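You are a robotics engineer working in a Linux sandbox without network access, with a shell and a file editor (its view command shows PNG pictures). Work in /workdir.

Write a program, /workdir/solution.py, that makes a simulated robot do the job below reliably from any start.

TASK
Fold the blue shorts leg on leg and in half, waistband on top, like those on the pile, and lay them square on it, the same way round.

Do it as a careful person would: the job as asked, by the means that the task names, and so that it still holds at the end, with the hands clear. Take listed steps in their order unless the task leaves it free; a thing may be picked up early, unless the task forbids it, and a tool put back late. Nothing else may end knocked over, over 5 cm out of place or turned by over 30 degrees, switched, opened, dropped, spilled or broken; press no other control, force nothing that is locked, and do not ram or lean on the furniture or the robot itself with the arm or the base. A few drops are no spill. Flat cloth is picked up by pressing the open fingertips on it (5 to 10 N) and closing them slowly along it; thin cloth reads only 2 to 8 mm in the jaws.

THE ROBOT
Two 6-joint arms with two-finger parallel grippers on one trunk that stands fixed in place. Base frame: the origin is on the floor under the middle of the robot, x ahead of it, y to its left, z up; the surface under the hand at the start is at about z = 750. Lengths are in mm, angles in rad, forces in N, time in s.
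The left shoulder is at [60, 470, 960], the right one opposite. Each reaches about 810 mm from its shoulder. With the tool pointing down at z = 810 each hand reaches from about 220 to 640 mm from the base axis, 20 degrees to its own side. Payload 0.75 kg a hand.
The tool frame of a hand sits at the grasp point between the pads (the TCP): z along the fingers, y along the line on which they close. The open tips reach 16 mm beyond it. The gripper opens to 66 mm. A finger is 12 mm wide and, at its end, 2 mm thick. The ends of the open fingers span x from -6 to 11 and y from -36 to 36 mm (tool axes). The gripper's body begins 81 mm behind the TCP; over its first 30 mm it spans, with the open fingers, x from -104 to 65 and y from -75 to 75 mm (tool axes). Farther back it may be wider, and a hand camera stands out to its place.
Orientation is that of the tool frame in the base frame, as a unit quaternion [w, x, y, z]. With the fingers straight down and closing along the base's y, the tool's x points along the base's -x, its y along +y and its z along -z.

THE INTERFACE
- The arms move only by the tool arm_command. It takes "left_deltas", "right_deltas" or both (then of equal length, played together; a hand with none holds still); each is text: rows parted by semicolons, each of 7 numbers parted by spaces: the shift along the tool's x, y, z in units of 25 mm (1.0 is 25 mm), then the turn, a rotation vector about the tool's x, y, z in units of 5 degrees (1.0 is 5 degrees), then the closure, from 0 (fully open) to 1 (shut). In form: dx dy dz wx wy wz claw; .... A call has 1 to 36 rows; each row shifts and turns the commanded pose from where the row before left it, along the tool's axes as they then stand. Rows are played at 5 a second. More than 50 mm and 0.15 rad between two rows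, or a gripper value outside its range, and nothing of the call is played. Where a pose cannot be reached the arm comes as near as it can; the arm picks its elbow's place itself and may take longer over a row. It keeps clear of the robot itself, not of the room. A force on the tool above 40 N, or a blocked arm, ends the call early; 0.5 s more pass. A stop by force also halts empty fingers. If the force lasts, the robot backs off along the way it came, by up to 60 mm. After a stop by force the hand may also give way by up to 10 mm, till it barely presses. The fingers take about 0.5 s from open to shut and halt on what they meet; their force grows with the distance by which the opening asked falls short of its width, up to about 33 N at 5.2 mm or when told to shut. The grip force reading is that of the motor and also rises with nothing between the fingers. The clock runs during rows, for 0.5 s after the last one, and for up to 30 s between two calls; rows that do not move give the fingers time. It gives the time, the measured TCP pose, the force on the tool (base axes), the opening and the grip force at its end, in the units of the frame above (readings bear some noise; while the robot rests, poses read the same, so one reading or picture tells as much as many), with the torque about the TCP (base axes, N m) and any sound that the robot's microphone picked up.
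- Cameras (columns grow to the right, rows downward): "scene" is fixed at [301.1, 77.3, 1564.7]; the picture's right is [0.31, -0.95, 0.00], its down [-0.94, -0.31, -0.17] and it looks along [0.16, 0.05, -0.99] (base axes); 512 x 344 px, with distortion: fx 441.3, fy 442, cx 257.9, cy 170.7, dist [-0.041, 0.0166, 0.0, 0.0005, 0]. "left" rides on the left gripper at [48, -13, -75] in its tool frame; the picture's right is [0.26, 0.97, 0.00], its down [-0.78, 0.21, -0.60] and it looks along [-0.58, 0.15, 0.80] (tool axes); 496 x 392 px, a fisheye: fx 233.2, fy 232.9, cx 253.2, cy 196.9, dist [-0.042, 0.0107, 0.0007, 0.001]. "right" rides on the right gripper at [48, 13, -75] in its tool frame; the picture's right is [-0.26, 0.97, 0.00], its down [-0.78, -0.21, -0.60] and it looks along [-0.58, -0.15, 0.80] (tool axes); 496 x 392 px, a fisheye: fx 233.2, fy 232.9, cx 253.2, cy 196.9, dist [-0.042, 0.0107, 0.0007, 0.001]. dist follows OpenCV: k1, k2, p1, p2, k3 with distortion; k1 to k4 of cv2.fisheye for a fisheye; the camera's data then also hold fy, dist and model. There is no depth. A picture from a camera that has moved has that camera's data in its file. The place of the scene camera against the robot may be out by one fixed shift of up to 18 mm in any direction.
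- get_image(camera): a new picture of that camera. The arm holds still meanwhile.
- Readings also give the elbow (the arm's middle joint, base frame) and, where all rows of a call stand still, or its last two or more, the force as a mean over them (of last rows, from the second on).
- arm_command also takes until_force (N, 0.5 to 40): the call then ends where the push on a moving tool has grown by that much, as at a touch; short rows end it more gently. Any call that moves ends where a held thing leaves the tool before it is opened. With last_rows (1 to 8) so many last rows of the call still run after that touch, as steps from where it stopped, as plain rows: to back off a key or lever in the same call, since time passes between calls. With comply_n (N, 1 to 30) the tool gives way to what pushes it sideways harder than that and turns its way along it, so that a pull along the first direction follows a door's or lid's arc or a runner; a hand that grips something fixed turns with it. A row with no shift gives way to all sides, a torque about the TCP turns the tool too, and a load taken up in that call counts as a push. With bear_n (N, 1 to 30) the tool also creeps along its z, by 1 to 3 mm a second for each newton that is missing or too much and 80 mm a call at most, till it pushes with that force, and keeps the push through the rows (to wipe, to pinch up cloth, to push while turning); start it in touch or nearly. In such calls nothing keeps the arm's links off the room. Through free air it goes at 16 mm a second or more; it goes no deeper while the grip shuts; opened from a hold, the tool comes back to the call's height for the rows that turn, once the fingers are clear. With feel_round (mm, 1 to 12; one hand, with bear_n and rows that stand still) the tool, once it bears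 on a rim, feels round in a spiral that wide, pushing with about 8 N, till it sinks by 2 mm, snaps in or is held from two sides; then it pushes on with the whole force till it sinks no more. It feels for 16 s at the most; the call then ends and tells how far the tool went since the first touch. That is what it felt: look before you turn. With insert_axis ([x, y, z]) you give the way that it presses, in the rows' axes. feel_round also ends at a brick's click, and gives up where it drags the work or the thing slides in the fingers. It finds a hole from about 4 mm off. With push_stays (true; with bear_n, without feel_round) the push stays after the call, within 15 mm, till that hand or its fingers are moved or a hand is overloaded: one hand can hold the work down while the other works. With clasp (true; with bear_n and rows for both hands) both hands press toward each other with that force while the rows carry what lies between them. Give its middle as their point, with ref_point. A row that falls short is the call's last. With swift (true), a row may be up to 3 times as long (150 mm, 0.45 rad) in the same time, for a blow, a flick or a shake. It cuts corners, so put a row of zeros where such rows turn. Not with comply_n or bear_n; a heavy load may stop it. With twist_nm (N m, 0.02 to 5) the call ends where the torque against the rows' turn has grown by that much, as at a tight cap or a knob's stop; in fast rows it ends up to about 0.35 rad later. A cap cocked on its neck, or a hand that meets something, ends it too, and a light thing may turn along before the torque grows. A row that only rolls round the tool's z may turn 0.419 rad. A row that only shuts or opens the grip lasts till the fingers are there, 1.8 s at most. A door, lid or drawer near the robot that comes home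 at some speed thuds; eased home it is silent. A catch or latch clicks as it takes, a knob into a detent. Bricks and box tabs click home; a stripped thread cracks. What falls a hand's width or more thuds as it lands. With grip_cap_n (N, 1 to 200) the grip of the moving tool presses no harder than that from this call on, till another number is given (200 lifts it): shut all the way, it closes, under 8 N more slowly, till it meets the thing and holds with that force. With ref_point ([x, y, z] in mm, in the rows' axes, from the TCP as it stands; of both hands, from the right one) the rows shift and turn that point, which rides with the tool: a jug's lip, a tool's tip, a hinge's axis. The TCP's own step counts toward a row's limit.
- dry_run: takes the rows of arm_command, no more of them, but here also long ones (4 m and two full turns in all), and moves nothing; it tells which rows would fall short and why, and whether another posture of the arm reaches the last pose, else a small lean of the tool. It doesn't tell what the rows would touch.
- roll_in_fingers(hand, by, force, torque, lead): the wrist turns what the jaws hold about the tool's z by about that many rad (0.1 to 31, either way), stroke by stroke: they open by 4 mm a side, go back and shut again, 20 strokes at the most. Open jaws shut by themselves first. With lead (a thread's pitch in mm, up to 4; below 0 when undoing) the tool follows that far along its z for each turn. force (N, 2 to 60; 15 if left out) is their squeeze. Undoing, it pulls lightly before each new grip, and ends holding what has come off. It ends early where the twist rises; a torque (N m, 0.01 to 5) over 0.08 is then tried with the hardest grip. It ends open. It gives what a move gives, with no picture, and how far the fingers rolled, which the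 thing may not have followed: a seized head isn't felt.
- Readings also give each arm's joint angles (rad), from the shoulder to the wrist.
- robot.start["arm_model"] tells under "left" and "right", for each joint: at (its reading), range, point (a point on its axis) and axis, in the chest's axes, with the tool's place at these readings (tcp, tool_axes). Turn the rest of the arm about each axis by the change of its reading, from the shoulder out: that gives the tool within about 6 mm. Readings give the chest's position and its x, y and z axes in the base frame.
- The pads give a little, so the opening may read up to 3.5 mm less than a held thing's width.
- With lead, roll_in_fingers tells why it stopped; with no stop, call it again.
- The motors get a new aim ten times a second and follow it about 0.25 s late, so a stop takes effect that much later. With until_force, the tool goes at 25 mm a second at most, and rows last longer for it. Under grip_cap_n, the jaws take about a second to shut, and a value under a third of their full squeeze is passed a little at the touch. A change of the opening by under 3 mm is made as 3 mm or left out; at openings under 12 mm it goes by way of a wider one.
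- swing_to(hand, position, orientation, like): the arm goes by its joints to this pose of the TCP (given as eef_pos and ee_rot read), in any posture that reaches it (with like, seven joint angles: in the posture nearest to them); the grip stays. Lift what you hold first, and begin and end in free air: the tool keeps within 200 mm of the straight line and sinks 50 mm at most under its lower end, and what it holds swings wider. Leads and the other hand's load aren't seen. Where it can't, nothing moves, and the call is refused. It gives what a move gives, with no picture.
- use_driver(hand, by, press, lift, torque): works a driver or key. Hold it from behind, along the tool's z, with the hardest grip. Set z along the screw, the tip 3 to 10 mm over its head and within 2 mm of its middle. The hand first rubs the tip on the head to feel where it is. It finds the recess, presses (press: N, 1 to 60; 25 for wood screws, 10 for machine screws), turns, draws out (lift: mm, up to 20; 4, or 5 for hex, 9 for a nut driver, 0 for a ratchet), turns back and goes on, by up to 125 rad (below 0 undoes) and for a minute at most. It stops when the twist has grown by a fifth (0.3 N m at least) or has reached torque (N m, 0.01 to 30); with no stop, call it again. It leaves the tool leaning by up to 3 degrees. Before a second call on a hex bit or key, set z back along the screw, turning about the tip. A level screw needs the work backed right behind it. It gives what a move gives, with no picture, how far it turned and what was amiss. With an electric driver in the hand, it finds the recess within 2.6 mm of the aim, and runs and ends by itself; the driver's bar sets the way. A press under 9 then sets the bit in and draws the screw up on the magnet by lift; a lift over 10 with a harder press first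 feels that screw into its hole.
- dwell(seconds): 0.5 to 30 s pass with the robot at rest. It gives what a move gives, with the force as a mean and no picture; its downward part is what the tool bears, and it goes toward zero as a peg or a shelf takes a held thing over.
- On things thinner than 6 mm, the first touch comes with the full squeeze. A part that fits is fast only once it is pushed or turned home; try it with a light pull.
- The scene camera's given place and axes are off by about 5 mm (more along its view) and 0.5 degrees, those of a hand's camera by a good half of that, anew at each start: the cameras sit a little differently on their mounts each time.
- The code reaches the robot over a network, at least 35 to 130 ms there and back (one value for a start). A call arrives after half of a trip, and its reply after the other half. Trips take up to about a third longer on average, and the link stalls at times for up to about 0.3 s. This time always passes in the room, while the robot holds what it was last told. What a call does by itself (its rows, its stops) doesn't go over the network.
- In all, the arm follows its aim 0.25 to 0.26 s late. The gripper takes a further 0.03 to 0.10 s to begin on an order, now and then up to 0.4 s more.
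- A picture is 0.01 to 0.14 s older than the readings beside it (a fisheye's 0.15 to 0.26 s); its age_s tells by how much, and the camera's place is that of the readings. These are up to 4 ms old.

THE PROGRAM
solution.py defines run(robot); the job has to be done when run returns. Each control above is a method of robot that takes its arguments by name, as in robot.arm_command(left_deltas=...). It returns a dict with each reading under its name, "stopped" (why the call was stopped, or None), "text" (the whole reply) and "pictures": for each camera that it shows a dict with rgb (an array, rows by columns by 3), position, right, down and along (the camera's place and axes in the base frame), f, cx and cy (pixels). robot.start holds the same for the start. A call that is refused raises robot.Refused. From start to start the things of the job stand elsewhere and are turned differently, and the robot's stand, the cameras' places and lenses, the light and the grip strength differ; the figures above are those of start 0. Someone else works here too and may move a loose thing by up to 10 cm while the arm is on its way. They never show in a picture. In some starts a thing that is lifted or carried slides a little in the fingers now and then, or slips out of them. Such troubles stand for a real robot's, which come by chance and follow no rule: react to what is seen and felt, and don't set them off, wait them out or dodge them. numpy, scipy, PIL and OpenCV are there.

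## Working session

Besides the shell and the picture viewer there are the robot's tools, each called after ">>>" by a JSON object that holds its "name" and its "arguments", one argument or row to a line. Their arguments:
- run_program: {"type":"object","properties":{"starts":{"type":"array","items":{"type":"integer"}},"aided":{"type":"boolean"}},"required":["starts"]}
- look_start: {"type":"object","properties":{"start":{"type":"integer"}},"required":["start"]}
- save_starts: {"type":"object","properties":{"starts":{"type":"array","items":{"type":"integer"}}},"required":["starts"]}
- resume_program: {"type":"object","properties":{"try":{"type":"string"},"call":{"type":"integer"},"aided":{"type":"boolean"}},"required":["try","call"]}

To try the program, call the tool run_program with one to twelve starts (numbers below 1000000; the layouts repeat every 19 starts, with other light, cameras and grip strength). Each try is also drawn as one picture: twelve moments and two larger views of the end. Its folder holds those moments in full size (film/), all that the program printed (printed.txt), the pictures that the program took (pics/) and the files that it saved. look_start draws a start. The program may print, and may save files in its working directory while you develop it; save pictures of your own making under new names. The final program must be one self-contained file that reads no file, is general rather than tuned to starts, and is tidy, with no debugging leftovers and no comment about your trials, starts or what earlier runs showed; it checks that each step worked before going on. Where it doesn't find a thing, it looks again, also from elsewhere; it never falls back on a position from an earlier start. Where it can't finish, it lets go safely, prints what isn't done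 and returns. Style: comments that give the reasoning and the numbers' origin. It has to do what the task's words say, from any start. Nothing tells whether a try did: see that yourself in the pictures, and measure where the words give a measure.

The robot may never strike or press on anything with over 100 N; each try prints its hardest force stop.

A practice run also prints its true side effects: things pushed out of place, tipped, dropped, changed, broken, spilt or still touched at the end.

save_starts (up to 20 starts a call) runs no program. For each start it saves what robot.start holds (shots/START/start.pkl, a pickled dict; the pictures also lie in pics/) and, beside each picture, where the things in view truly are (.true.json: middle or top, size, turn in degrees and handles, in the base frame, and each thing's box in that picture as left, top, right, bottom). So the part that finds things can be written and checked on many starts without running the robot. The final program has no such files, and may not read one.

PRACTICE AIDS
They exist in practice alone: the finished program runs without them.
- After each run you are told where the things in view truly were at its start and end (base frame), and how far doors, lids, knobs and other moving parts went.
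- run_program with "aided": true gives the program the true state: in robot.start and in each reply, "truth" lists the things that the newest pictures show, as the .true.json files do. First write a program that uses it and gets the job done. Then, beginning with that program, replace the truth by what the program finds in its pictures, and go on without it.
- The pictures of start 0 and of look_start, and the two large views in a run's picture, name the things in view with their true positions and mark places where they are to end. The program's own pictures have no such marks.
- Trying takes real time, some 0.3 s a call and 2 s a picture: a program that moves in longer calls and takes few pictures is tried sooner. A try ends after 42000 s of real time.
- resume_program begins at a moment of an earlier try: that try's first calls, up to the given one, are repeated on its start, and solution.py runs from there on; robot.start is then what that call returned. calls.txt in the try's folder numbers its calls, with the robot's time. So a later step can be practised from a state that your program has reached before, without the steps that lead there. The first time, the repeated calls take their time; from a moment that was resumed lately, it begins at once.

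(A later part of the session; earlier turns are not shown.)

>>> {"name": "run_program", "arguments": {
  "starts": [207,192,198,193,196,197,199,201,202,203,205,206],
  "aided": true
}}

```text
start 207: the program ran to its end; ended at 210 s after 144 calls; force stops 0; side effects: shorts pile was pushed out of place; picture: runs/018_start207/film.png
truly, at the start (base frame, mm): blue shorts middle [448.0, 135.0, 753.0], its own corners (two of the hem, then the upper outer ends) [[227.0, -194.0, 756.0], [194.0, 439.0, 756.0], [679.0, 346.0, 757.0], [699.0, -47.0, 760.0]], the middle of its top edge [689.0, 147.0, 753.0], 100% lying open; folded beige shorts middle [383.0, 646.0, 774.0], turned -90.0 degrees; folded grey shorts middle [375.0, 634.0, 758.0], turned -93.0 degrees
truly, at the end (base frame, mm): blue shorts middle [456.0, 637.0, 791.0], its own corners (two of the hem, then the upper outer ends) [[464.0, 470.0, 787.0], [448.0, 474.0, 796.0], [586.0, 529.0, 766.0], [554.0, 515.0, 815.0]], the middle of its top edge [642.0, 685.0, 811.0], 31% lying open; folded beige shorts middle [463.0, 617.0, 774.0], turned -115.0 degrees; folded grey shorts middle [467.0, 624.0, 758.0], turned -117.0 degrees; iron heat dial middle [315.0, 991.0, 939.0], turned to 0.0 degrees (shut 0.0, open 270.0); iron middle [300.0, 991.0, 936.0], turned 0.0 degrees
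truly, parts that move: iron heat dial turns from 0 (shut) to 270 (open) degrees: 0 at the start, 0 to 0 on the way, 0 at the end
Not done: the pile is not back in its place

start 192: the program ran to its end; ended at 197 s after 129 calls; force stops 0; side effects: none; picture: runs/018_start192/film.png
truly, at the start (base frame, mm): blue shorts middle [462.0, 64.0, 753.0], its own corners (two of the hem, then the upper outer ends) [[215.0, -246.0, 756.0], [233.0, 388.0, 756.0], [709.0, 256.0, 757.0], [698.0, -137.0, 760.0]], the middle of its top edge [704.0, 57.0, 753.0], 100% lying open; folded beige shorts middle [424.0, 645.0, 774.0], turned -88.0 degrees; folded grey shorts middle [417.0, 631.0, 758.0], turned -91.0 degrees
truly, at the end (base frame, mm): blue shorts middle [425.0, 677.0, 791.0], its own corners (two of the hem, then the upper outer ends) [[490.0, 523.0, 783.0], [486.0, 515.0, 795.0], [570.0, 604.0, 783.0], [562.0, 602.0, 813.0]], the middle of its top edge [585.0, 794.0, 797.0], 30% lying open; folded beige shorts middle [430.0, 655.0, 774.0], turned -92.0 degrees; folded grey shorts middle [423.0, 661.0, 758.0], turned -96.0 degrees; iron heat dial middle [315.0, 991.0, 939.0], turned to 0.0 degrees (shut 0.0, open 270.0); iron middle [300.0, 991.0, 936.0], turned 0.0 degrees
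truly, parts that move: iron heat dial turns from 0 (shut) to 270 (open) degrees: 0 at the start, 0 to 0 on the way, 0 at the end
Done: the shorts lie folded on the pile.

start 198: the program ran to its end; ended at 224 s after 139 calls; force stops 0; side effects: none; picture: runs/018_start198/film.png
truly, at the start (base frame, mm): blue shorts middle [431.0, 17.0, 753.0], its own corners (two of the hem, then the upper outer ends) [[192.0, -299.0, 756.0], [194.0, 335.0, 756.0], [673.0, 215.0, 756.0], [671.0, -179.0, 760.0]], the middle of its top edge [673.0, 16.0, 753.0], 100% lying open; folded beige shorts middle [365.0, 584.0, 774.0], turned -82.0 degrees; folded grey shorts middle [361.0, 575.0, 758.0], turned -85.0 degrees
truly, at the end (base frame, mm): blue shorts middle [387.0, 590.0, 791.0], its own corners (two of the hem, then the upper outer ends) [[462.0, 449.0, 783.0], [475.0, 446.0, 792.0], [552.0, 536.0, 785.0], [542.0, 549.0, 811.0]], the middle of its top edge [527.0, 731.0, 789.0], 30% lying open; folded beige shorts middle [403.0, 581.0, 774.0], turned -86.0 degrees; folded grey shorts middle [398.0, 570.0, 758.0], turned -88.0 degrees; iron heat dial middle [315.0, 941.0, 939.0], turned to 0.0 degrees (shut 0.0, open 270.0); iron middle [300.0, 941.0, 936.0], turned 0.0 degrees
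truly, parts that move: iron heat dial turns from 0 (shut) to 270 (open) degrees: 0 at the start, 0 to 0 on the way, 0 at the end
Done: the shorts lie folded on the pile.

start 193: the program ran to its end; ended at 229 s after 143 calls; force stops 0; side effects: none; picture: runs/018_start193/film.png
truly, at the start (base frame, mm): blue shorts middle [498.0, 135.0, 753.0], its own corners (two of the hem, then the upper outer ends) [[277.0, -194.0, 756.0], [244.0, 439.0, 756.0], [729.0, 346.0, 757.0], [749.0, -47.0, 760.0]], the middle of its top edge [739.0, 147.0, 753.0], 100% lying open; folded beige shorts middle [504.0, 669.0, 774.0], turned -72.0 degrees; folded grey shorts middle [497.0, 667.0, 758.0], turned -74.0 degrees
truly, at the end (base frame, mm): blue shorts middle [522.0, 687.0, 791.0], its own corners (two of the hem, then the upper outer ends) [[625.0, 530.0, 782.0], [637.0, 549.0, 796.0], [682.0, 688.0, 772.0], [678.0, 668.0, 798.0]], the middle of its top edge [624.0, 855.0, 807.0], 31% lying open; folded beige shorts middle [536.0, 672.0, 774.0], turned -75.0 degrees; iron heat dial middle [365.0, 991.0, 939.0], turned to 0.0 degrees (shut 0.0, open 270.0); iron middle [350.0, 991.0, 936.0], turned 0.0 degrees
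truly, parts that move: iron heat dial turns from 0 (shut) to 270 (open) degrees: 0 at the start, 0 to 0 on the way, 0 at the end
Done: the shorts lie folded on the pile.

start 196: the program ran to its end; ended at 223 s after 145 calls; force stops 0; side effects: none; picture: runs/018_start196/film.png
truly, at the start (base frame, mm): blue shorts middle [448.0, 85.0, 753.0], its own corners (two of the hem, then the upper outer ends) [[227.0, -244.0, 756.0], [194.0, 389.0, 756.0], [679.0, 296.0, 757.0], [699.0, -97.0, 760.0]], the middle of its top edge [689.0, 97.0, 753.0], 100% lying open
truly, at the end (base frame, mm): blue shorts middle [378.0, 634.0, 791.0], its own corners (two of the hem, then the upper outer ends) [[459.0, 479.0, 783.0], [472.0, 483.0, 792.0], [540.0, 601.0, 783.0], [531.0, 605.0, 814.0]], the middle of its top edge [503.0, 794.0, 793.0], 30% lying open; folded beige shorts middle [390.0, 622.0, 774.0], turned -80.0 degrees; folded grey shorts middle [384.0, 621.0, 758.0], turned -82.0 degrees; iron heat dial middle [315.0, 941.0, 939.0], turned to 0.0 degrees (shut 0.0, open 270.0); iron middle [300.0, 941.0, 936.0], turned 0.0 degrees
truly, parts that move: iron heat dial turns from 0 (shut) to 270 (open) degrees: 0 at the start, 0 to 0 on the way, 0 at the end
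Done: the shorts lie folded on the pile.

start 197: the program ran to its end; ended at 194 s after 125 calls; force stops 0; side effects: none; picture: runs/018_start197/film.png
truly, at the start (base frame, mm): blue shorts middle [452.0, 56.0, 753.0], its own corners (two of the hem, then the upper outer ends) [[226.0, -270.0, 756.0], [203.0, 364.0, 756.0], [686.0, 263.0, 756.0], [700.0, -130.0, 760.0]], the middle of its top edge [694.0, 65.0, 753.0], 100% lying open
truly, at the end (base frame, mm): blue shorts middle [389.0, 610.0, 791.0], its own corners (two of the hem, then the upper outer ends) [[498.0, 478.0, 784.0], [494.0, 474.0, 797.0], [562.0, 606.0, 785.0], [549.0, 588.0, 801.0]], the middle of its top edge [500.0, 775.0, 806.0], 31% lying open; folded beige shorts middle [413.0, 596.0, 774.0], turned -70.0 degrees; iron heat dial middle [315.0, 941.0, 939.0], turned to 0.0 degrees (shut 0.0, open 270.0); iron middle [300.0, 941.0, 936.0], turned 0.0 degrees
truly, parts that move: iron heat dial turns from 0 (shut) to 270 (open) degrees: 0 at the start, 0 to 0 on the way, 0 at the end
Done: the shorts lie folded on the pile.

start 199: the program ran to its end; ended at 209 s after 136 calls; force stops 0; side effects: none; picture: runs/018_start199/film.png
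truly, at the start (base frame, mm): blue shorts middle [436.0, 56.0, 753.0], its own corners (two of the hem, then the upper outer ends) [[217.0, -274.0, 756.0], [180.0, 359.0, 757.0], [666.0, 268.0, 757.0], [688.0, -125.0, 760.0]], the middle of its top edge [677.0, 70.0, 753.0], 100% lying open
truly, at the end (base frame, mm): blue shorts middle [392.0, 655.0, 791.0], its own corners (two of the hem, then the upper outer ends) [[438.0, 492.0, 784.0], [444.0, 479.0, 796.0], [534.0, 571.0, 786.0], [536.0, 583.0, 802.0]], the middle of its top edge [560.0, 767.0, 790.0], 30% lying open; folded beige shorts middle [413.0, 630.0, 774.0], turned -93.0 degrees; folded grey shorts middle [405.0, 632.0, 758.0], turned -97.0 degrees; iron heat dial middle [315.0, 941.0, 939.0], turned to 0.0 degrees (shut 0.0, open 270.0); iron middle [300.0, 941.0, 936.0], turned 0.0 degrees
truly, parts that move: iron heat dial turns from 0 (shut) to 270 (open) degrees: 0 at the start, 0 to 0 on the way, 0 at the end
Done: the shorts lie folded on the pile.

start 201: the program ran to its end; ended at 210 s after 133 calls; force stops 0; side effects: none; picture: runs/018_start201/film.png
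truly, at the start (base frame, mm): blue shorts middle [448.0, -65.0, 753.0], its own corners (two of the hem, then the upper outer ends) [[227.0, -394.0, 756.0], [194.0, 239.0, 756.0], [679.0, 146.0, 757.0], [699.0, -247.0, 760.0]], the middle of its top edge [689.0, -53.0, 753.0], 100% lying open
truly, at the end (base frame, mm): blue shorts middle [413.0, 483.0, 791.0], its own corners (two of the hem, then the upper outer ends) [[402.0, 296.0, 783.0], [409.0, 299.0, 806.0], [546.0, 382.0, 783.0], [533.0, 382.0, 803.0]], the middle of its top edge [597.0, 566.0, 798.0], 31% lying open; folded beige shorts middle [416.0, 452.0, 774.0], turned -107.0 degrees; folded grey shorts middle [413.0, 465.0, 758.0], turned -112.0 degrees; iron heat dial middle [315.0, 791.0, 939.0], turned to 0.0 degrees (shut 0.0, open 270.0); iron middle [300.0, 791.0, 936.0], turned 0.0 degrees
truly, parts that move: iron heat dial turns from 0 (shut) to 270 (open) degrees: 0 at the start, 0 to 0 on the way, 0 at the end
Done: the shorts lie folded on the pile.

start 202: the program ran to its end; ended at 204 s after 135 calls; force stops 0; side effects: none; picture: runs/018_start202/film.png
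truly, at the start (base frame, mm): blue shorts middle [471.0, -11.0, 753.0], its own corners (two of the hem, then the upper outer ends) [[233.0, -328.0, 756.0], [233.0, 306.0, 756.0], [713.0, 187.0, 756.0], [712.0, -206.0, 760.0]], the middle of its top edge [713.0, -11.0, 753.0], 100% lying open; folded beige shorts middle [376.0, 527.0, 774.0], turned -92.0 degrees; folded grey shorts middle [367.0, 518.0, 758.0], turned -95.0 degrees
truly, at the end (base frame, mm): blue shorts middle [377.0, 546.0, 791.0], its own corners (two of the hem, then the upper outer ends) [[408.0, 377.0, 784.0], [421.0, 375.0, 794.0], [525.0, 465.0, 777.0], [515.0, 471.0, 811.0]], the middle of its top edge [547.0, 655.0, 795.0], 31% lying open; folded beige shorts middle [376.0, 530.0, 774.0], turned -97.0 degrees; folded grey shorts middle [375.0, 540.0, 758.0], turned -99.0 degrees; iron heat dial middle [315.0, 891.0, 939.0], turned to 0.0 degrees (shut 0.0, open 270.0); iron middle [300.0, 891.0, 936.0], turned 0.0 degrees
truly, parts that move: iron heat dial turns from 0 (shut) to 270 (open) degrees: 0 at the start, 0 to 0 on the way, 0 at the end
Done: the shorts lie folded on the pile.

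start 203: the program ran to its end; ended at 221 s after 140 calls; force stops 0; side effects: none; picture: runs/018_start203/film.png
truly, at the start (base frame, mm): blue shorts middle [459.0, 52.0, 753.0], its own corners (two of the hem, then the upper outer ends) [[226.0, -269.0, 756.0], [217.0, 366.0, 756.0], [698.0, 254.0, 756.0], [703.0, -140.0, 760.0]], the middle of its top edge [701.0, 55.0, 753.0], 100% lying open
truly, at the end (base frame, mm): blue shorts middle [411.0, 652.0, 791.0], its own corners (two of the hem, then the upper outer ends) [[416.0, 481.0, 783.0], [420.0, 469.0, 792.0], [537.0, 542.0, 784.0], [538.0, 564.0, 809.0]], the middle of its top edge [592.0, 734.0, 788.0], 31% lying open; folded beige shorts middle [417.0, 630.0, 774.0], turned -107.0 degrees; folded grey shorts middle [419.0, 645.0, 758.0], turned -110.0 degrees; iron heat dial middle [315.0, 941.0, 939.0], turned to 0.0 degrees (shut 0.0, open 270.0); iron middle [300.0, 941.0, 936.0], turned 0.0 degrees
truly, parts that move: iron heat dial turns from 0 (shut) to 270 (open) degrees: 0 at the start, 0 to 0 on the way, 0 at the end
Done: the shorts lie folded on the pile.

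start 205: the program ran to its end; ended at 205 s after 129 calls; force stops 0; side effects: none; picture: runs/018_start205/film.png
truly, at the start (base frame, mm): blue shorts middle [432.0, 2.0, 753.0], its own corners (two of the hem, then the upper outer ends) [[207.0, -324.0, 756.0], [182.0, 310.0, 756.0], [666.0, 209.0, 757.0], [680.0, -184.0, 760.0]], the middle of its top edge [674.0, 11.0, 753.0], 100% lying open
truly, at the end (base frame, mm): blue shorts middle [425.0, 585.0, 792.0], its own corners (two of the hem, then the upper outer ends) [[545.0, 467.0, 783.0], [547.0, 456.0, 796.0], [585.0, 585.0, 784.0], [582.0, 575.0, 810.0]], the middle of its top edge [520.0, 759.0, 802.0], 30% lying open; folded beige shorts middle [443.0, 567.0, 774.0], turned -69.0 degrees; folded grey shorts middle [431.0, 568.0, 758.0], turned -69.0 degrees; iron heat dial middle [315.0, 891.0, 939.0], turned to 0.0 degrees (shut 0.0, open 270.0); iron middle [300.0, 891.0, 936.0], turned 0.0 degrees
truly, parts that move: iron heat dial turns from 0 (shut) to 270 (open) degrees: 0 at the start, 0 to 0 on the way, 0 at the end
Done: the shorts lie folded on the pile.

start 206: the program ran to its end; ended at 204 s after 128 calls; force stops 0; side effects: none; picture: runs/018_start206/film.png
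truly, at the start (base frame, mm): blue shorts middle [469.0, -14.0, 753.0], its own corners (two of the hem, then the upper outer ends) [[232.0, -332.0, 756.0], [230.0, 302.0, 757.0], [710.0, 185.0, 757.0], [711.0, -208.0, 760.0]], the middle of its top edge [711.0, -13.0, 753.0], 100% lying open; folded beige shorts middle [421.0, 560.0, 774.0], turned -86.0 degrees; folded grey shorts middle [415.0, 549.0, 758.0], turned -89.0 degrees
truly, at the end (base frame, mm): blue shorts middle [412.0, 582.0, 791.0], its own corners (two of the hem, then the upper outer ends) [[468.0, 421.0, 783.0], [480.0, 420.0, 793.0], [565.0, 521.0, 784.0], [562.0, 523.0, 805.0]], the middle of its top edge [568.0, 713.0, 796.0], 30% lying open; folded beige shorts middle [430.0, 559.0, 774.0], turned -90.0 degrees; folded grey shorts middle [422.0, 556.0, 758.0], turned -94.0 degrees; iron heat dial middle [315.0, 891.0, 939.0], turned to 0.0 degrees (shut 0.0, open 270.0); iron middle [300.0, 891.0, 936.0], turned 0.0 degrees
truly, parts that move: iron heat dial turns from 0 (shut) to 270 (open) degrees: 0 at the start, 0 to 0 on the way, 0 at the end
Done: the shorts lie folded on the pile.
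```

```bash
cd /workdir/work; python onpile.py 018 207 192 198 193 196 197 199 201 202 203 205 206; grep -h '>>' ../runs/018_*/text.txt | cut -c1-200 | sort | uniq -c | sort -rn | head
```

```text
207 hems [[67, -131], [50, -134]] waist [[148, -24], [127, -50]] neck [132. 141.] top 816.0 mid [-14.  17.]
      [  9.    nan  -2.5 -34.5] [  7.    nan -16.5 -20.5] [  7.   -3.  -16.5 -18.5] 224 224 !! FAILED Trouble('the pile is not back in its place')
192 hems [[72, -129], [68, -137]] waist [[145, -43], [137, -44]] neck [146. 149.] top 814.0 mid [-5. 20.]
      [  1.  -17.  -16.5 -22.5] [  1.  -11.    nan -22.5] 221 done 196.7
198 hems [[51, -135], [64, -139]] waist [[147, -54], [137, -41]] neck [134. 143.] top 821.0 mid [-14.  11.]
      [ -7.    nan  -4.5 -30.5] [ -3.    nan -18.5 -18.5] [ -3.    nan -20.5 -18.5] 219 219 done 224.0
193 hems [[45, -160], [61, -145]] waist [[142, -23], [131, -40]] neck [126. 153.] top 811.0 mid [-15.  18.]
      [  3.    nan   7.5 -18.1] [ 3.   nan -2.5 -8.5] [ 3.   nan -6.5 -8.5] 225 225 done 229.1
196 hems [[49, -153], [61, -151]] waist [[146, -44], [138, -39]] neck [137. 152.] top 821.0 mid [-9. 11.]
      [-11.    nan  -0.5 -22.5] [ -3.    nan -14.5 -10.5] [ -3.    nan -16.5 -10.5] 224 224 done 223.3
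197 hems [[39, -139], [34, -142]] waist [[141, -39], [123, -51]] neck [138. 142.] top 811.0 mid [-20.  20.]
      [ -3.    nan -16.5 -16.5] [ -3.    nan   nan -16.5] 219 done 194.1
199 hems [[43, -136], [52, -148]] waist [[131, -49], [132, -36]] neck [136. 149.] top 818.0 mid [-19.  21.]
      [ -7.    nan   nan -14.5] [ -7.    nan  -6.5 -16.5] 225 done 209.3
201 hems [[41, -153], [48, -148]] waist [[148, -23], [137, -29]] neck [135. 166.] top 812.0 mid [-10.  27.]
      [  nan   nan   nan -12.5] [  nan   nan   nan -12.5] 222 done 209.7
202 hems [[60, -149], [73, -148]] waist [[160, -43], [151, -40]] neck [154. 148.] top 811.0 mid [ 3. 13.]
      [  5.    nan   3.5 -26.5] [  3.    nan -14.5 -12.5] [  1.    nan -14.5 -12.5] 214 214 !! STOPPED 127.0 ['left'] stopped in row 6 (left hand): the held thing left the tool; the commanded pose is now the measured one done 203.7
203 hems [[53, -143], [61, -153]] waist [[147, -45], [142, -26]] neck [136. 153.] top 815.0 mid [-7. 16.]
      [ -1.    nan  -0.5 -18.5] [ 1.   nan -8.5 -8.5] [-1.   nan -8.5 -8.5] 223 223 done 221.3
205 hems [[60, -130], [56, -141]] waist [[138, -34], [132, -42]] neck [140. 153.] top 817.0 mid [-11.  23.]
      [ -3.    nan  -6.5 -18.5] [ -4.6   nan  -6.5 -18.5] 222 done 204.9
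206 hems [[43, -137], [54, -137]] waist [[137, -34], [133, -32]] neck [133. 158.] top 816.0 mid [-19.  22.]
      [ -1.    nan  -6.5 -20.5] [ -1.    nan  -6.5 -20.5] 222 done 203.6
      2    >> right hand out of reach, approached as far as the arm can: row 9 (row 9: the arm would meet the robot's body; short by 7.0 mm and 0.017 rad)
      1    >> stopped in row 6 (left hand): the held thing left the tool; the commanded pose is now the measured one
      1    >> right hand out of reach, approached as far as the arm can: row 1 (row 1: the arm can't take that pose from this posture; short by 0.0 mm and 0.052 rad)
```

View /workdir/work/v.png

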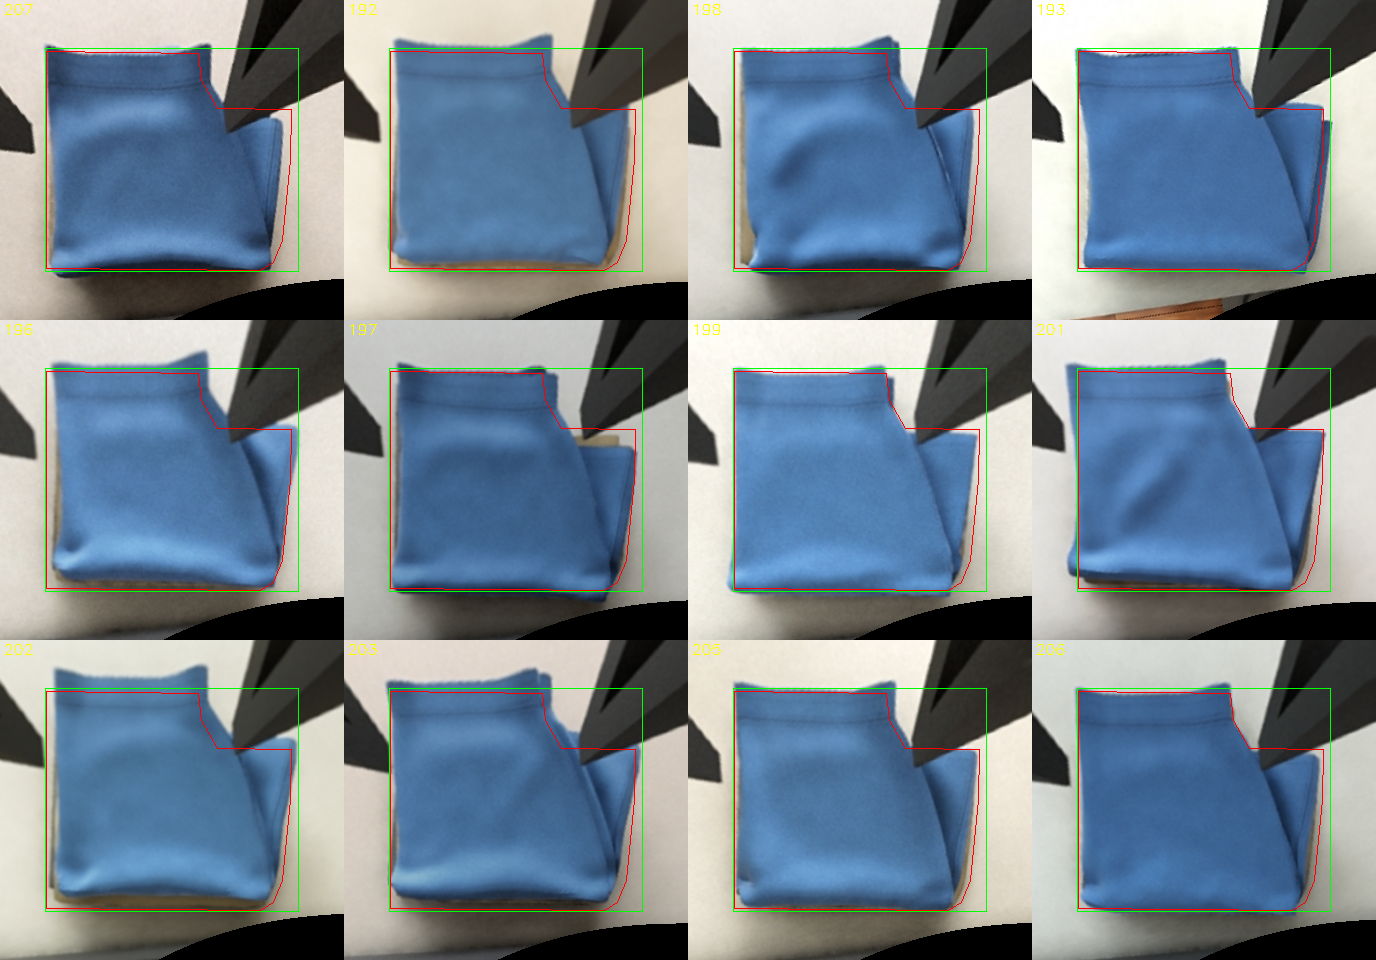

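```bash
cd /workdir; for s in 207 202 198 192 193 199; do echo == $s; sed -n '/^push left/,$p' runs/018_start$s/log.txt | grep -E 'beige|grey|^span|find_pile|plan_push|^push|^touch.* l |^rise.* l |^down2' | cut -c1-130; done; grep -h -B2 -A1 '>> right hand out' runs/018_*/text.txt | cut -c1-260
```

```text
== 207
push left [376.9 647.2  -0.3] [365. 190.  -7.]
  = plan_push [  0.4   2.4 456.3]
touch t=107.4 l tip=[367. 837. 753.] off=[ 9. -2.  4.] F=[-3. -1.  7.] roll=0.4 gap=65.6 sq=0.0
rise t=113.8 l tip=[386. 391. 762.] off=[ -3. -10.  -7.] F=[ 7. -3. -4.] roll=2.0 gap=66.0 sq=0.1
  # pile beige [375.0, 183.0, 774.0] -6.0
  # pile grey  [367.0, 185.0, 758.0] -9.0
= find_pile t=118 [373.3 187.7  -6. ]
  = plan_push [  0.9 -19.    2. ]
touch t=131.1 l tip=[429.  -7. 759.] off=[ 9. -2.  7.] F=[-5.  5.  8.] roll=-0.0 gap=65.6 sq=0.0
span 224.78847246824412 [373.3 187.7  -6. ]
down2 t=154.7 l tip=[279. 332. 799.] off=[10. -8. 11.] F=[-1.  1.  5.] roll=8.2 gap=6.5 sq=20.3
down2 t=154.7 r tip=[249. 111. 803.] off=[20.  0. 16.] F=[ 1. -2.  8.] roll=-7.9 gap=7.1 sq=18.5
span 224.78847246824412 [367.2 172.2  -6. ]
down2 t=167.3 l tip=[272. 315. 800.] off=[12. -1. 11.] F=[ 2. -1.  5.] roll=8.4 gap=6.1 sq=19.6
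down2 t=167.3 r tip=[248.  94. 804.] off=[23.  4. 34.] F=[ 2. -6.  8.] roll=-8.2 gap=6.5 sq=24.4
rise t=170.1 l tip=[261. 318. 826.] off=[1. 1. 2.] F=[-1.  2. -7.] roll=6.0 gap=25.8 sq=0.0
= find_pile t=178 [382.3 177.6  -3.5]
push right [373.3 187.7  -6. ] [376.9 647.2  -0.3]
  = plan_push [  0.2   9.  458.6]
touch t=196.9 l tip=[349.   4. 754.] off=[ 9. -0.  4.] F=[ 3. -5. 10.] roll=-1.5 gap=66.0 sq=0.1
rise t=203.5 l tip=[328. 484. 763.] off=[-8. 14. -7.] F=[ 4. -0. -4.] roll=0.2 gap=66.0 sq=0.0
  # pile beige [463.0, 617.0, 774.0] -25.0
  # pile grey  [467.0, 624.0, 758.0] -27.0
= find_pile t=208 [457.9 606.6 -23.1]
  = plan_push [0.1 9.  0.4]
== 202
push left [383.9 528.3  -3.2] [365. 190.  -7.]
  = plan_push [  0.4   2.  338.1]
touch t=99.5 l tip=[380. 717. 754.] off=[11. -3.  4.] F=[-2. -1.  5.] roll=-0.5 gap=65.3 sq=0.1
rise t=104.8 l tip=[387. 391. 764.] off=[-1. -9. -5.] F=[ 7. -4. -5.] roll=1.9 gap=65.5 sq=0.0
  # pile beige [373.0, 186.0, 774.0] -4.0
  # pile grey  [362.0, 197.0, 758.0] -7.0
= find_pile t=109 [376.4 183.8  -4.8]
  = plan_push [  0.9 -19.    0.4]
touch t=120.8 l tip=[435. -14. 760.] off=[ 3. -5.  7.] F=[-6.  5.  8.] roll=0.9 gap=65.5 sq=0.0
span 214.0317476206158 [376.4 183.8  -4.8]
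down2 t=148.1 l tip=[279. 325. 799.] off=[ 10. -13.  14.] F=[-1.  2.  6.] roll=8.3 gap=7.3 sq=20.5
down2 t=148.1 r tip=[260. 116. 803.] off=[19.  1. 14.] F=[4. 7. 8.] roll=-7.8 gap=6.6 sq=23.5
span 214.0317476206158 [372.7 169.   -4.8]
down2 t=160.8 l tip=[276. 312. 799.] off=[16. -1. 11.] F=[1. 0. 5.] roll=8.6 gap=7.3 sq=20.2
down2 t=160.8 r tip=[257.  99. 804.] off=[24. 12. 36.] F=[ 1. -7.  9.] roll=-8.5 gap=6.0 sq=21.7
  # over beige [364.0, 188.0, 774.0] -5.0
rise t=169.0 l tip=[259. 312. 825.] off=[-0.  1.  1.] F=[-1. -1. -7.] roll=5.5 gap=26.3 sq=0.1
= find_pile t=176 [386.9 175.9  -4.2]
push right [376.4 183.8  -4.8] [383.9 528.3  -3.2]
  = plan_push [  0.2   9.  344.3]
touch t=194.1 l tip=[353.   5. 753.] off=[10. -1.  4.] F=[-4.  5.  6.] roll=0.1 gap=65.7 sq=0.2
rise t=199.5 l tip=[338. 368. 759.] off=[ -8.  25. -11.] F=[-3.  1. -1.] roll=0.3 gap=66.0 sq=0.1
  # pile beige [376.0, 530.0, 774.0] -7.0
  # pile grey  [375.0, 540.0, 758.0] -9.0
= find_pile t=204 [395.7 523.7  -9. ]
  = plan_push [  0.1 -15.    1.4]
== 198
push left [369.5 584.9   7.9] [365. 190.  -7.]
  = plan_push [  0.5  -0.6 392.9]
touch t=121.6 l tip=[346. 771. 754.] off=[12. -2.  4.] F=[0. 1. 4.] roll=0.3 gap=66.1 sq=0.0
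rise t=127.5 l tip=[399. 390. 763.] off=[ -2. -11.  -8.] F=[ 6. -4. -5.] roll=2.3 gap=66.1 sq=0.0
  # pile beige [368.0, 190.0, 774.0] -6.0
  # pile grey  [361.0, 186.0, 758.0] -8.0
= find_pile t=132 [369.6 192.4  -6. ]
  = plan_push [  0.9 -19.    4.2]
touch t=144.3 l tip=[410. -17. 755.] off=[6. 0. 7.] F=[-7.  8.  8.] roll=-0.1 gap=66.1 sq=0.0
span 219.49118575163965 [369.6 192.4  -6. ]
down2 t=172.1 l tip=[273. 336. 798.] off=[ 8. -8.  7.] F=[ 2.  1. -1.] roll=7.8 gap=4.1 sq=32.8
down2 t=172.1 r tip=[245. 121. 800.] off=[14. -0. 12.] F=[ 1. -1.  6.] roll=-8.1 gap=7.2 sq=13.0
span 219.49118575163965 [371.7 179.1  -6. ]
down2 t=184.7 l tip=[275. 323. 798.] off=[6. 0. 8.] F=[-2. -0.  2.] roll=8.0 gap=4.1 sq=32.9
down2 t=184.7 r tip=[249. 104. 801.] off=[17.  7. 29.] F=[ 0. -8.  6.] roll=-8.3 gap=7.2 sq=13.0
rise t=187.2 l tip=[268. 324. 828.] off=[-2.  1.  2.] F=[-1.  1. -6.] roll=6.2 gap=26.1 sq=0.1
= find_pile t=195 [372.5 180.   -7.7]
push right [369.6 192.4  -6. ] [369.5 584.9   7.9]
  = plan_push [  0.2   5.7 390.6]
touch t=213.3 l tip=[344.  16. 750.] off=[8. 0. 4.] F=[-1.  3.  6.] roll=-0.2 gap=66.1 sq=0.0
rise t=219.5 l tip=[357. 418. 758.] off=[-11.  25.  -9.] F=[-2.  3. -6.] roll=0.2 gap=66.1 sq=0.1
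  # pile beige [403.0, 581.0, 774.0] 4.0
  # pile grey  [398.0, 570.0, 758.0] 2.0
= find_pile t=224 [411.7 572.7   2.6]
  = plan_push [0.1 9.  5.5]
== 192
push left [423.7 647.5   2.1] [365. 190.  -7.]
  = plan_push [  0.5  -4.6 459.7]
touch t=113.9 l tip=[425. 836. 754.] off=[ 3. -4.  4.] F=[-3. -3.  8.] roll=0.2 gap=65.9 sq=0.1
rise t=120.4 l tip=[397. 389. 760.] off=[ -1. -11.  -9.] F=[ 6. -4. -5.] roll=1.4 gap=65.9 sq=0.1
  # pile beige [377.0, 187.0, 774.0] -5.0
  # pile grey  [371.0, 200.0, 758.0] -8.0
= find_pile t=125 [380.3 187.9  -4.6]
  = plan_push [  0.9 -19.    5.3]
touch t=136.8 l tip=[441.  -7. 762.] off=[ 4. -2.  7.] F=[-7.  6.  8.] roll=0.3 gap=65.9 sq=0.0
span 221.29645710750555 [380.3 187.9  -4.6]
down2 t=160.5 l tip=[283. 330. 798.] off=[11. -8.  9.] F=[0. 1. 1.] roll=8.4 gap=5.9 sq=19.2
down2 t=160.5 r tip=[263. 111. 807.] off=[25.  0. 20.] F=[ 1. -7. 11.] roll=-8.7 gap=8.0 sq=18.7
rise t=162.7 l tip=[272. 331. 827.] off=[-0. -6.  3.] F=[-0.  1. -6.] roll=6.5 gap=25.9 sq=0.1
= find_pile t=170 [387.9 180.   -5.1]
push right [380.3 187.9  -4.6] [423.7 647.5   2.1]
  = plan_push [  0.3   2.2 460.5]
touch t=185.7 l tip=[342.  14. 757.] off=[8. 4. 4.] F=[-6. 10.  9.] roll=0.4 gap=65.4 sq=0.1
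rise t=192.3 l tip=[386. 485. 762.] off=[-7. 11. -8.] F=[ 5. -0. -6.] roll=-0.1 gap=65.9 sq=0.1
  # pile beige [430.0, 655.0, 774.0] -2.0
  # pile grey  [423.0, 661.0, 758.0] -6.0
= find_pile t=197 [438.5 653.8  -4.5]
  = plan_push [  0.1 -15.    0. ]
== 193
push left [511.5 672.9  17.5] [365. 190.  -7.]
  = plan_push [  0.8 -19.  502.2]
touch t=116.6 l tip=[506. 870. 752.] off=[ 8. -0.  4.] F=[-13.  -7.   6.] roll=0.1 gap=65.8 sq=0.0
rise t=123.8 l tip=[448. 380. 756.] off=[-12. -26. -11.] F=[ 7. -4. -5.] roll=2.2 gap=65.8 sq=0.1
  # pile beige [383.0, 202.0, 774.0] -8.0
  # pile grey  [382.0, 208.0, 758.0] -10.0
= find_pile t=128 [385.2 199.6  -8.2]
  = plan_push [  0.7 -19.   17.8]
touch t=141.3 l tip=[441. -17. 757.] off=[10. -3.  7.] F=[-7.  6.  9.] roll=0.1 gap=65.8 sq=0.1
span 225.5011720945108 [385.2 199.6  -8.2]
down2 t=177.9 l tip=[295. 349. 798.] off=[10. -8.  9.] F=[-2.  1.  5.] roll=7.5 gap=8.7 sq=28.2
down2 t=177.9 r tip=[259. 130. 806.] off=[21.  2. 19.] F=[ 2.  1. 10.] roll=-7.9 gap=7.6 sq=15.2
span 225.5011720945108 [381.9 187.2  -8.2]
down2 t=190.8 l tip=[294. 337. 799.] off=[12.  1.  8.] F=[-1.  1.  4.] roll=7.8 gap=8.4 sq=26.9
down2 t=190.8 r tip=[260. 116. 809.] off=[27. 11. 40.] F=[ 2. -6. 11.] roll=-7.9 gap=5.3 sq=31.8
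rise t=193.0 l tip=[282. 336. 827.] off=[ 1.  2. -1.] F=[-1.  2. -5.] roll=5.3 gap=26.6 sq=0.1
= find_pile t=200 [383.3 194.9  -8.5]
push right [385.2 199.6  -8.2] [511.5 672.9  17.5]
  = plan_push [  0.6 -13.  487.1]
touch t=217.4 l tip=[309.  37. 750.] off=[ 6. -0.  4.] F=[-1.  1.  5.] roll=0.1 gap=66.1 sq=0.0
rise t=224.6 l tip=[537. 507. 761.] off=[-2. 23. -6.] F=[-9.  0.  2.] roll=0.6 gap=66.1 sq=0.1
  # pile beige [536.0, 672.0, 774.0] 15.0
  # pile grey  [533.0, 675.0, 758.0] 12.0
= find_pile t=229 [548.1 670.   14. ]
  = plan_push [0.1 9.  8.8]
== 199
push left [395.7 631.1   1.3] [365. 190.  -7.]
  = plan_push [  0.5  -0.9 440.8]
touch t=115.9 l tip=[392. 820. 747.] off=[ 3. -7.  4.] F=[-4. -4.  9.] roll=0.7 gap=65.9 sq=0.0
rise t=122.3 l tip=[393. 388. 761.] off=[  0. -14.  -5.] F=[ 6. -3. -5.] roll=1.8 gap=65.9 sq=0.1
  # pile beige [376.0, 184.0, 774.0] -6.0
  # pile grey  [369.0, 191.0, 758.0] -10.0
= find_pile t=127 [376.6 186.5  -5.5]
  = plan_push [  0.9 -19.    2.4]
touch t=139.8 l tip=[440. -11. 758.] off=[ 7. -4.  7.] F=[-7.  7. 10.] roll=-0.1 gap=65.9 sq=0.1
span 225.1972255041022 [376.6 186.5  -5.5]
down2 t=164.2 l tip=[281. 329. 799.] off=[  9. -10.   9.] F=[ 1. -1.  4.] roll=8.3 gap=6.8 sq=23.2
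down2 t=164.2 r tip=[252. 110. 804.] off=[18.  2. 12.] F=[4. 3. 7.] roll=-8.0 gap=7.3 sq=20.7
rise t=171.6 l tip=[270. 335. 825.] off=[-2. -7.  1.] F=[-1.  0. -6.] roll=5.9 gap=26.2 sq=0.0
= find_pile t=179 [372.4 188.5  -7.3]
push right [376.6 186.5  -5.5] [395.7 631.1   1.3]
  = plan_push [  0.2   6.  443.9]
touch t=198.1 l tip=[351.   3. 751.] off=[10.  0.  4.] F=[-0.  1.  7.] roll=-1.5 gap=65.9 sq=0.2
rise t=205.0 l tip=[356. 467. 759.] off=[-10.  14.  -7.] F=[ 4. -1. -5.] roll=-0.4 gap=65.9 sq=0.1
  # pile beige [413.0, 630.0, 774.0] -3.0
  # pile grey  [405.0, 632.0, 758.0] -7.0
= find_pile t=209 [399.5 634.2  -6.8]
  = plan_push [  0.1 -15.    1.3]
59.3 2 [] | l want=[590. 163. 816.] read=[593. 167. 790.] true=[593. 174. 789.] F=[-2.  0. -5.] gap=5.4 | r want=[231.  35. 805.] read=[236.  38. 792.] true=[237.  43. 801.] F=[ 5. 14. -4.] gap=4.3
63.3 17 [] | l want=[685.  -6. 954.] read=[683.  -7. 974.] true=[678. -11. 973.] F=[-18.  11.  -1.] gap=4.9 | r want=[ 390. -254. 1002.] read=[ 386. -255. 1009.] true=[ 388. -254. 1018.] F=[2. 0. 3.] gap=4.3
   >> right hand out of reach, approached as far as the arm can: row 9 (row 9: the arm would meet the robot's body; short by 7.0 mm and 0.017 rad)
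65.8 9 ['swift'] | l want=[600. 235. 755.] read=[605. 229. 776.] true=[605. 236. 774.] F=[-17.   6.   0.] gap=4.9 | r want=[229. 140. 741.] read=[230. 130. 757.] true=[234. 134. 769.] F=[ -3. -14.   4.] gap=4.3
--
51.1 2 [] | l want=[547. 129. 814.] read=[543. 130. 789.] true=[543. 136. 792.] F=[-0. -1. -4.] gap=6.5 | r want=[ 240. -100.  814.] read=[246. -97. 808.] true=[250. -91. 811.] F=[ 6.  8. -3.] gap=3.6
54.9 16 [] | l want=[680. -14. 950.] read=[684.  -7. 969.] true=[684.  -3. 972.] F=[-14.  10.  -0.] gap=6.5 | r want=[ 386. -251. 1008.] read=[ 384. -253. 1014.] true=[ 389. -254. 1016.] F=[4. 2. 2.] gap=3.6
   >> right hand out of reach, approached as far as the arm can: row 9 (row 9: the arm would meet the robot's body; short by 7.0 mm and 0.017 rad)
57.4 9 ['swift'] | l want=[601. 236. 750.] read=[607. 232. 770.] true=[606. 238. 772.] F=[-14.   6.   2.] gap=6.5 | r want=[232. 136. 745.] read=[242. 124. 758.] true=[243. 131. 766.] F=[ -4. -16.   9.] gap=3.8
--
160.0 2 [] | l want=[259. 308. 787.] read=[275. 305. 798.] true=[282. 310. 802.] F=[4. 0. 7.] gap=6.2 | r want=[238.  90. 772.] read=[256. 101. 804.] true=[258. 100. 806.] F=[2. 1. 6.] gap=5.9
160.8 1 [] | l want=[253. 308. 785.] read=[269. 307. 795.] true=[276. 312. 799.] F=[1. 0. 5.] gap=7.3 | r want=[231.  88. 766.] read=[255. 100. 802.] true=[257.  99. 804.] F=[ 1. -7.  9.] gap=6.0
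   >> right hand out of reach, approached as far as the arm can: row 1 (row 1: the arm can't take that pose from this posture; short by 0.0 mm and 0.052 rad)
167.3 1 [] | l want=[253. 308. 785.] read=[263. 307. 793.] true=[271. 312. 796.] F=[0. 0. 1.] gap=26.3 | r want=[231.  88. 766.] read=[258. 100. 803.] true=[260.  99. 806.] F=[ 0. -1.  0.] gap=26.8
```

```bash
cd /workdir; tail -22 runs/018_start207/text.txt | cut -c1-200; cat work/pd.py; ls work
```

```text
170.1 3 [] | l want=[258. 312. 823.] read=[259. 313. 825.] true=[261. 318. 826.] F=[-1.  2. -7.] gap=25.8 | r want=[224.  99. 811.] read=[229.  98. 815.] true=[229.  87. 810.] F=[ 2.  5. -6.] gap=26.2
171.1 2 [] | l want=[258. 312. 898.] read=[257. 313. 899.] true=[259. 318. 901.] F=[-0. -0. -5.] gap=25.8 | r want=[224.  99. 886.] read=[228.  95. 887.] true=[229.  84. 882.] F=[ 2. -0. -5.] gap=26.2
174.1 12 [] | r want=[ 335. -240.  998.] read=[ 330. -239.  997.] true=[ 325. -249.  999.] F=[ 1. -0. -4.] gap=66.0
177.5 14 [] | l want=[ 301.  189. 1028.] read=[ 305.  192. 1029.] true=[ 308.  198. 1032.] F=[-6.  6. -4.] gap=66.0
181.1 8 [] | l want=[331. 513. 998.] read=[ 331.  512. 1003.] true=[ 330.  519. 1005.] F=[ 0. -1.  4.] gap=66.0
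184.3 12 [] | l want=[343.   7. 877.] read=[352.   8. 878.] true=[357.  14. 881.] F=[-9. 16. -2.] gap=66.0
185.5 3 [] | l want=[342.   7. 792.] read=[353.   6. 799.] true=[358.  11. 801.] F=[ 0. -3.  2.] gap=66.0
186.3 1 [] | l want=[332.   9. 786.] read=[343.  15. 776.] true=[348.  20. 778.] F=[  9. -16.  -3.] gap=66.0
187.1 1 [] | l want=[332.   2. 803.] read=[339.   9. 789.] true=[344.  14. 791.] F=[ 0.  0. -4.] gap=66.0
187.9 1 [] | l want=[335.  -0. 807.] read=[340.   6. 793.] true=[345.  11. 796.] F=[-0.  0. -4.] gap=66.0
189.9 7 ['bear_n', 'insert_axis'] | l want=[335.  -0. 807.] read=[343.  -0. 792.] true=[349.   4. 795.] F=[ 1. -2.  2.] gap=66.0
191.2 4 ['bear_n', 'insert_axis'] | l want=[335.  -0. 788.] read=[344.  -1. 785.] true=[349.   3. 788.] F=[-0. -1.  3.] gap=66.0
192.6 4 ['bear_n', 'insert_axis'] | l want=[335.  -0. 781.] read=[344.  -1. 775.] true=[349.   4. 777.] F=[ 2. -1.  3.] gap=66.0
194.0 4 ['bear_n', 'insert_axis'] | l want=[335.  -0. 771.] read=[344.  -1. 765.] true=[350.   3. 768.] F=[ 1. -0.  3.] gap=66.0
195.4 4 ['bear_n', 'insert_axis'] | l want=[335.  -0. 761.] read=[344.  -1. 754.] true=[349.   4. 757.] F=[-1.  2.  3.] gap=66.0
196.9 4 ['bear_n', 'insert_axis'] | l want=[335.  -0. 751.] read=[344.  -1. 752.] true=[349.   4. 754.] F=[ 3. -5. 10.] gap=66.0
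202.7 26 ['bear_n', 'insert_axis'] | l want=[324. 509. 749.] read=[337. 493. 753.] true=[339. 499. 754.] F=[  4. -12.   8.] gap=65.6
203.5 1 [] | l want=[333. 464. 768.] read=[326. 478. 761.] true=[328. 484. 763.] F=[ 4. -0. -4.] gap=66.0
204.7 3 [] | l want=[333. 464. 888.] read=[325. 478. 877.] true=[326. 484. 879.] F=[-0. -0. -5.] gap=66.0
207.7 12 [] | l want=[ 310.  640. 1028.] read=[ 310.  635. 1031.] true=[ 307.  642. 1033.] F=[-5. -4. -5.] gap=66.0
209.3 1 [] | l want=[ 310.  635. 1031.] read=[ 310.  635. 1031.] true=[ 307.  642. 1034.] F=[-5. -4. -5.] gap=66.0 | r want=[ 331. -238. 1002.] read=[ 331. -238. 1002.] true=[ 326. -248. 1004.] F=[ 1.
210.1 1 [] | l want=[ 310.  635. 1031.] read=[ 310.  635. 1032.] true=[ 307.  642. 1034.] F=[-5. -4. -4.] gap=66.0 | r want=[ 331. -238. 1002.] read=[ 331. -238. 1002.] true=[ 326. -248. 1004.] F=[1. 
"""pd.py RUN...: pushes against the truth"""
import re,glob,sys,numpy as np
ns={}; exec(''.join(open('/workdir/src/'+f).read() for f in ('a_core.py','b_vision.py','c_job.py')),ns); globals().update(ns)
def num(s): return np.array([float(x) for x in re.findall(r'-?\d+\.?\d*(?:e-?\d+)?',s)])
D=[]
for run in sys.argv[1:]:
  for d in sorted(glob.glob(f'/workdir/runs/{run}_start*')):
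    L=open(d+'/log.txt').read().split('\n'); beige=grey=None; cur=None
    for l in L:
        if re.match(r'  # \w+ beige',l): beige=num(l.split('beige')[1])
        if re.match(r'  # \w+ grey',l): grey=num(l.split('grey')[1])
        if l.startswith('push '): side=l.split()[1]; goal=num(l)[3:]; est=num(l)[:3]
        if '= plan_push' in l: cur=dict(side=side,plan=num(l),b0=beige,g0=grey,goal=goal,est=est)
        if cur and l.startswith('touch') and 'h0' not in cur: cur['h0']=num(l.split('tip=')[1])[:3]
        if cur and l.startswith('rise') and 'h0' in cur: cur['h1']=num(l.split('tip=')[1])[:3]
        if cur and '= find_pile' in l and 'h1' in cur:
            cur.update(b1=beige,g1=grey,name=d[-12:]); est=num(l)[1:]; D.append(cur); cur=None
        if '= push_pile' in l: cur=None
for side in ('left','right'):
  for c in D:
    if c['side']!=side or c['b0'] is None or c['plan'][2]<100: continue
    a,b=PILE_SIDES[side]; n=bearing(b-a)-90; F0=Frame(*c['b0'][:2],c['b0'][3]); F1=Frame(*c['b1'][:2],c['b1'][3])
    mv=F1.point(*PILE_MIDDLE)-F0.point(*PILE_MIDDLE); my=(F0.yaw+F1.yaw)/2
    print(c['name'],side,'plan',c['plan'].round(1),'pile slant %.1f'%((bearing(mv)-my-n+180)%360-180),'len %.0f'%np.linalg.norm(mv),'turn %.0f want %.0f'%(F1.yaw-F0.yaw,c['goal'][2]-c['est'][2]),'hand u',F0.local(c['h0'])[0].round(),F1.local(c['h1'])[0].round(),'err',(c['b1'][:2]-c['goal'][:2]).round(),'grey',F0.local(c['g0']).round(),F1.local(c['g1']).round(),c['g1'][3]-c['b1'][3]-c['g0'][3]+c['b0'][3])
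all0.png
all1.png
all2.png
b_vision_old.py
cal.py
cal2.py
cal3.py
cal4.py
cal5.py
caldata.pkl
calfit.pkl
chk.py
dbg.py
e1.py
e2.py
e3.py
e4.py
e5.py
e6.py
e7.py
e8.py
edgepts.npy
f1.py
f2.py
f3.py
f4.py
fake.py
fk.sh
geo.py
gp.py
ks.py
kt.py
lib0.py
mk.sh
mo.py
mont.py
none.png
onpile.py
p1.py
pc.py
pd.py
piledata.py
probe_body.py
seq.py
src_013
src_014
src_017
t1.py
t2.py
t3.py
t4.py
t5.py
t6.py
tmpl.py
tv.py
v.png
v1.py
v2.png
v_pc.png
w.png
```

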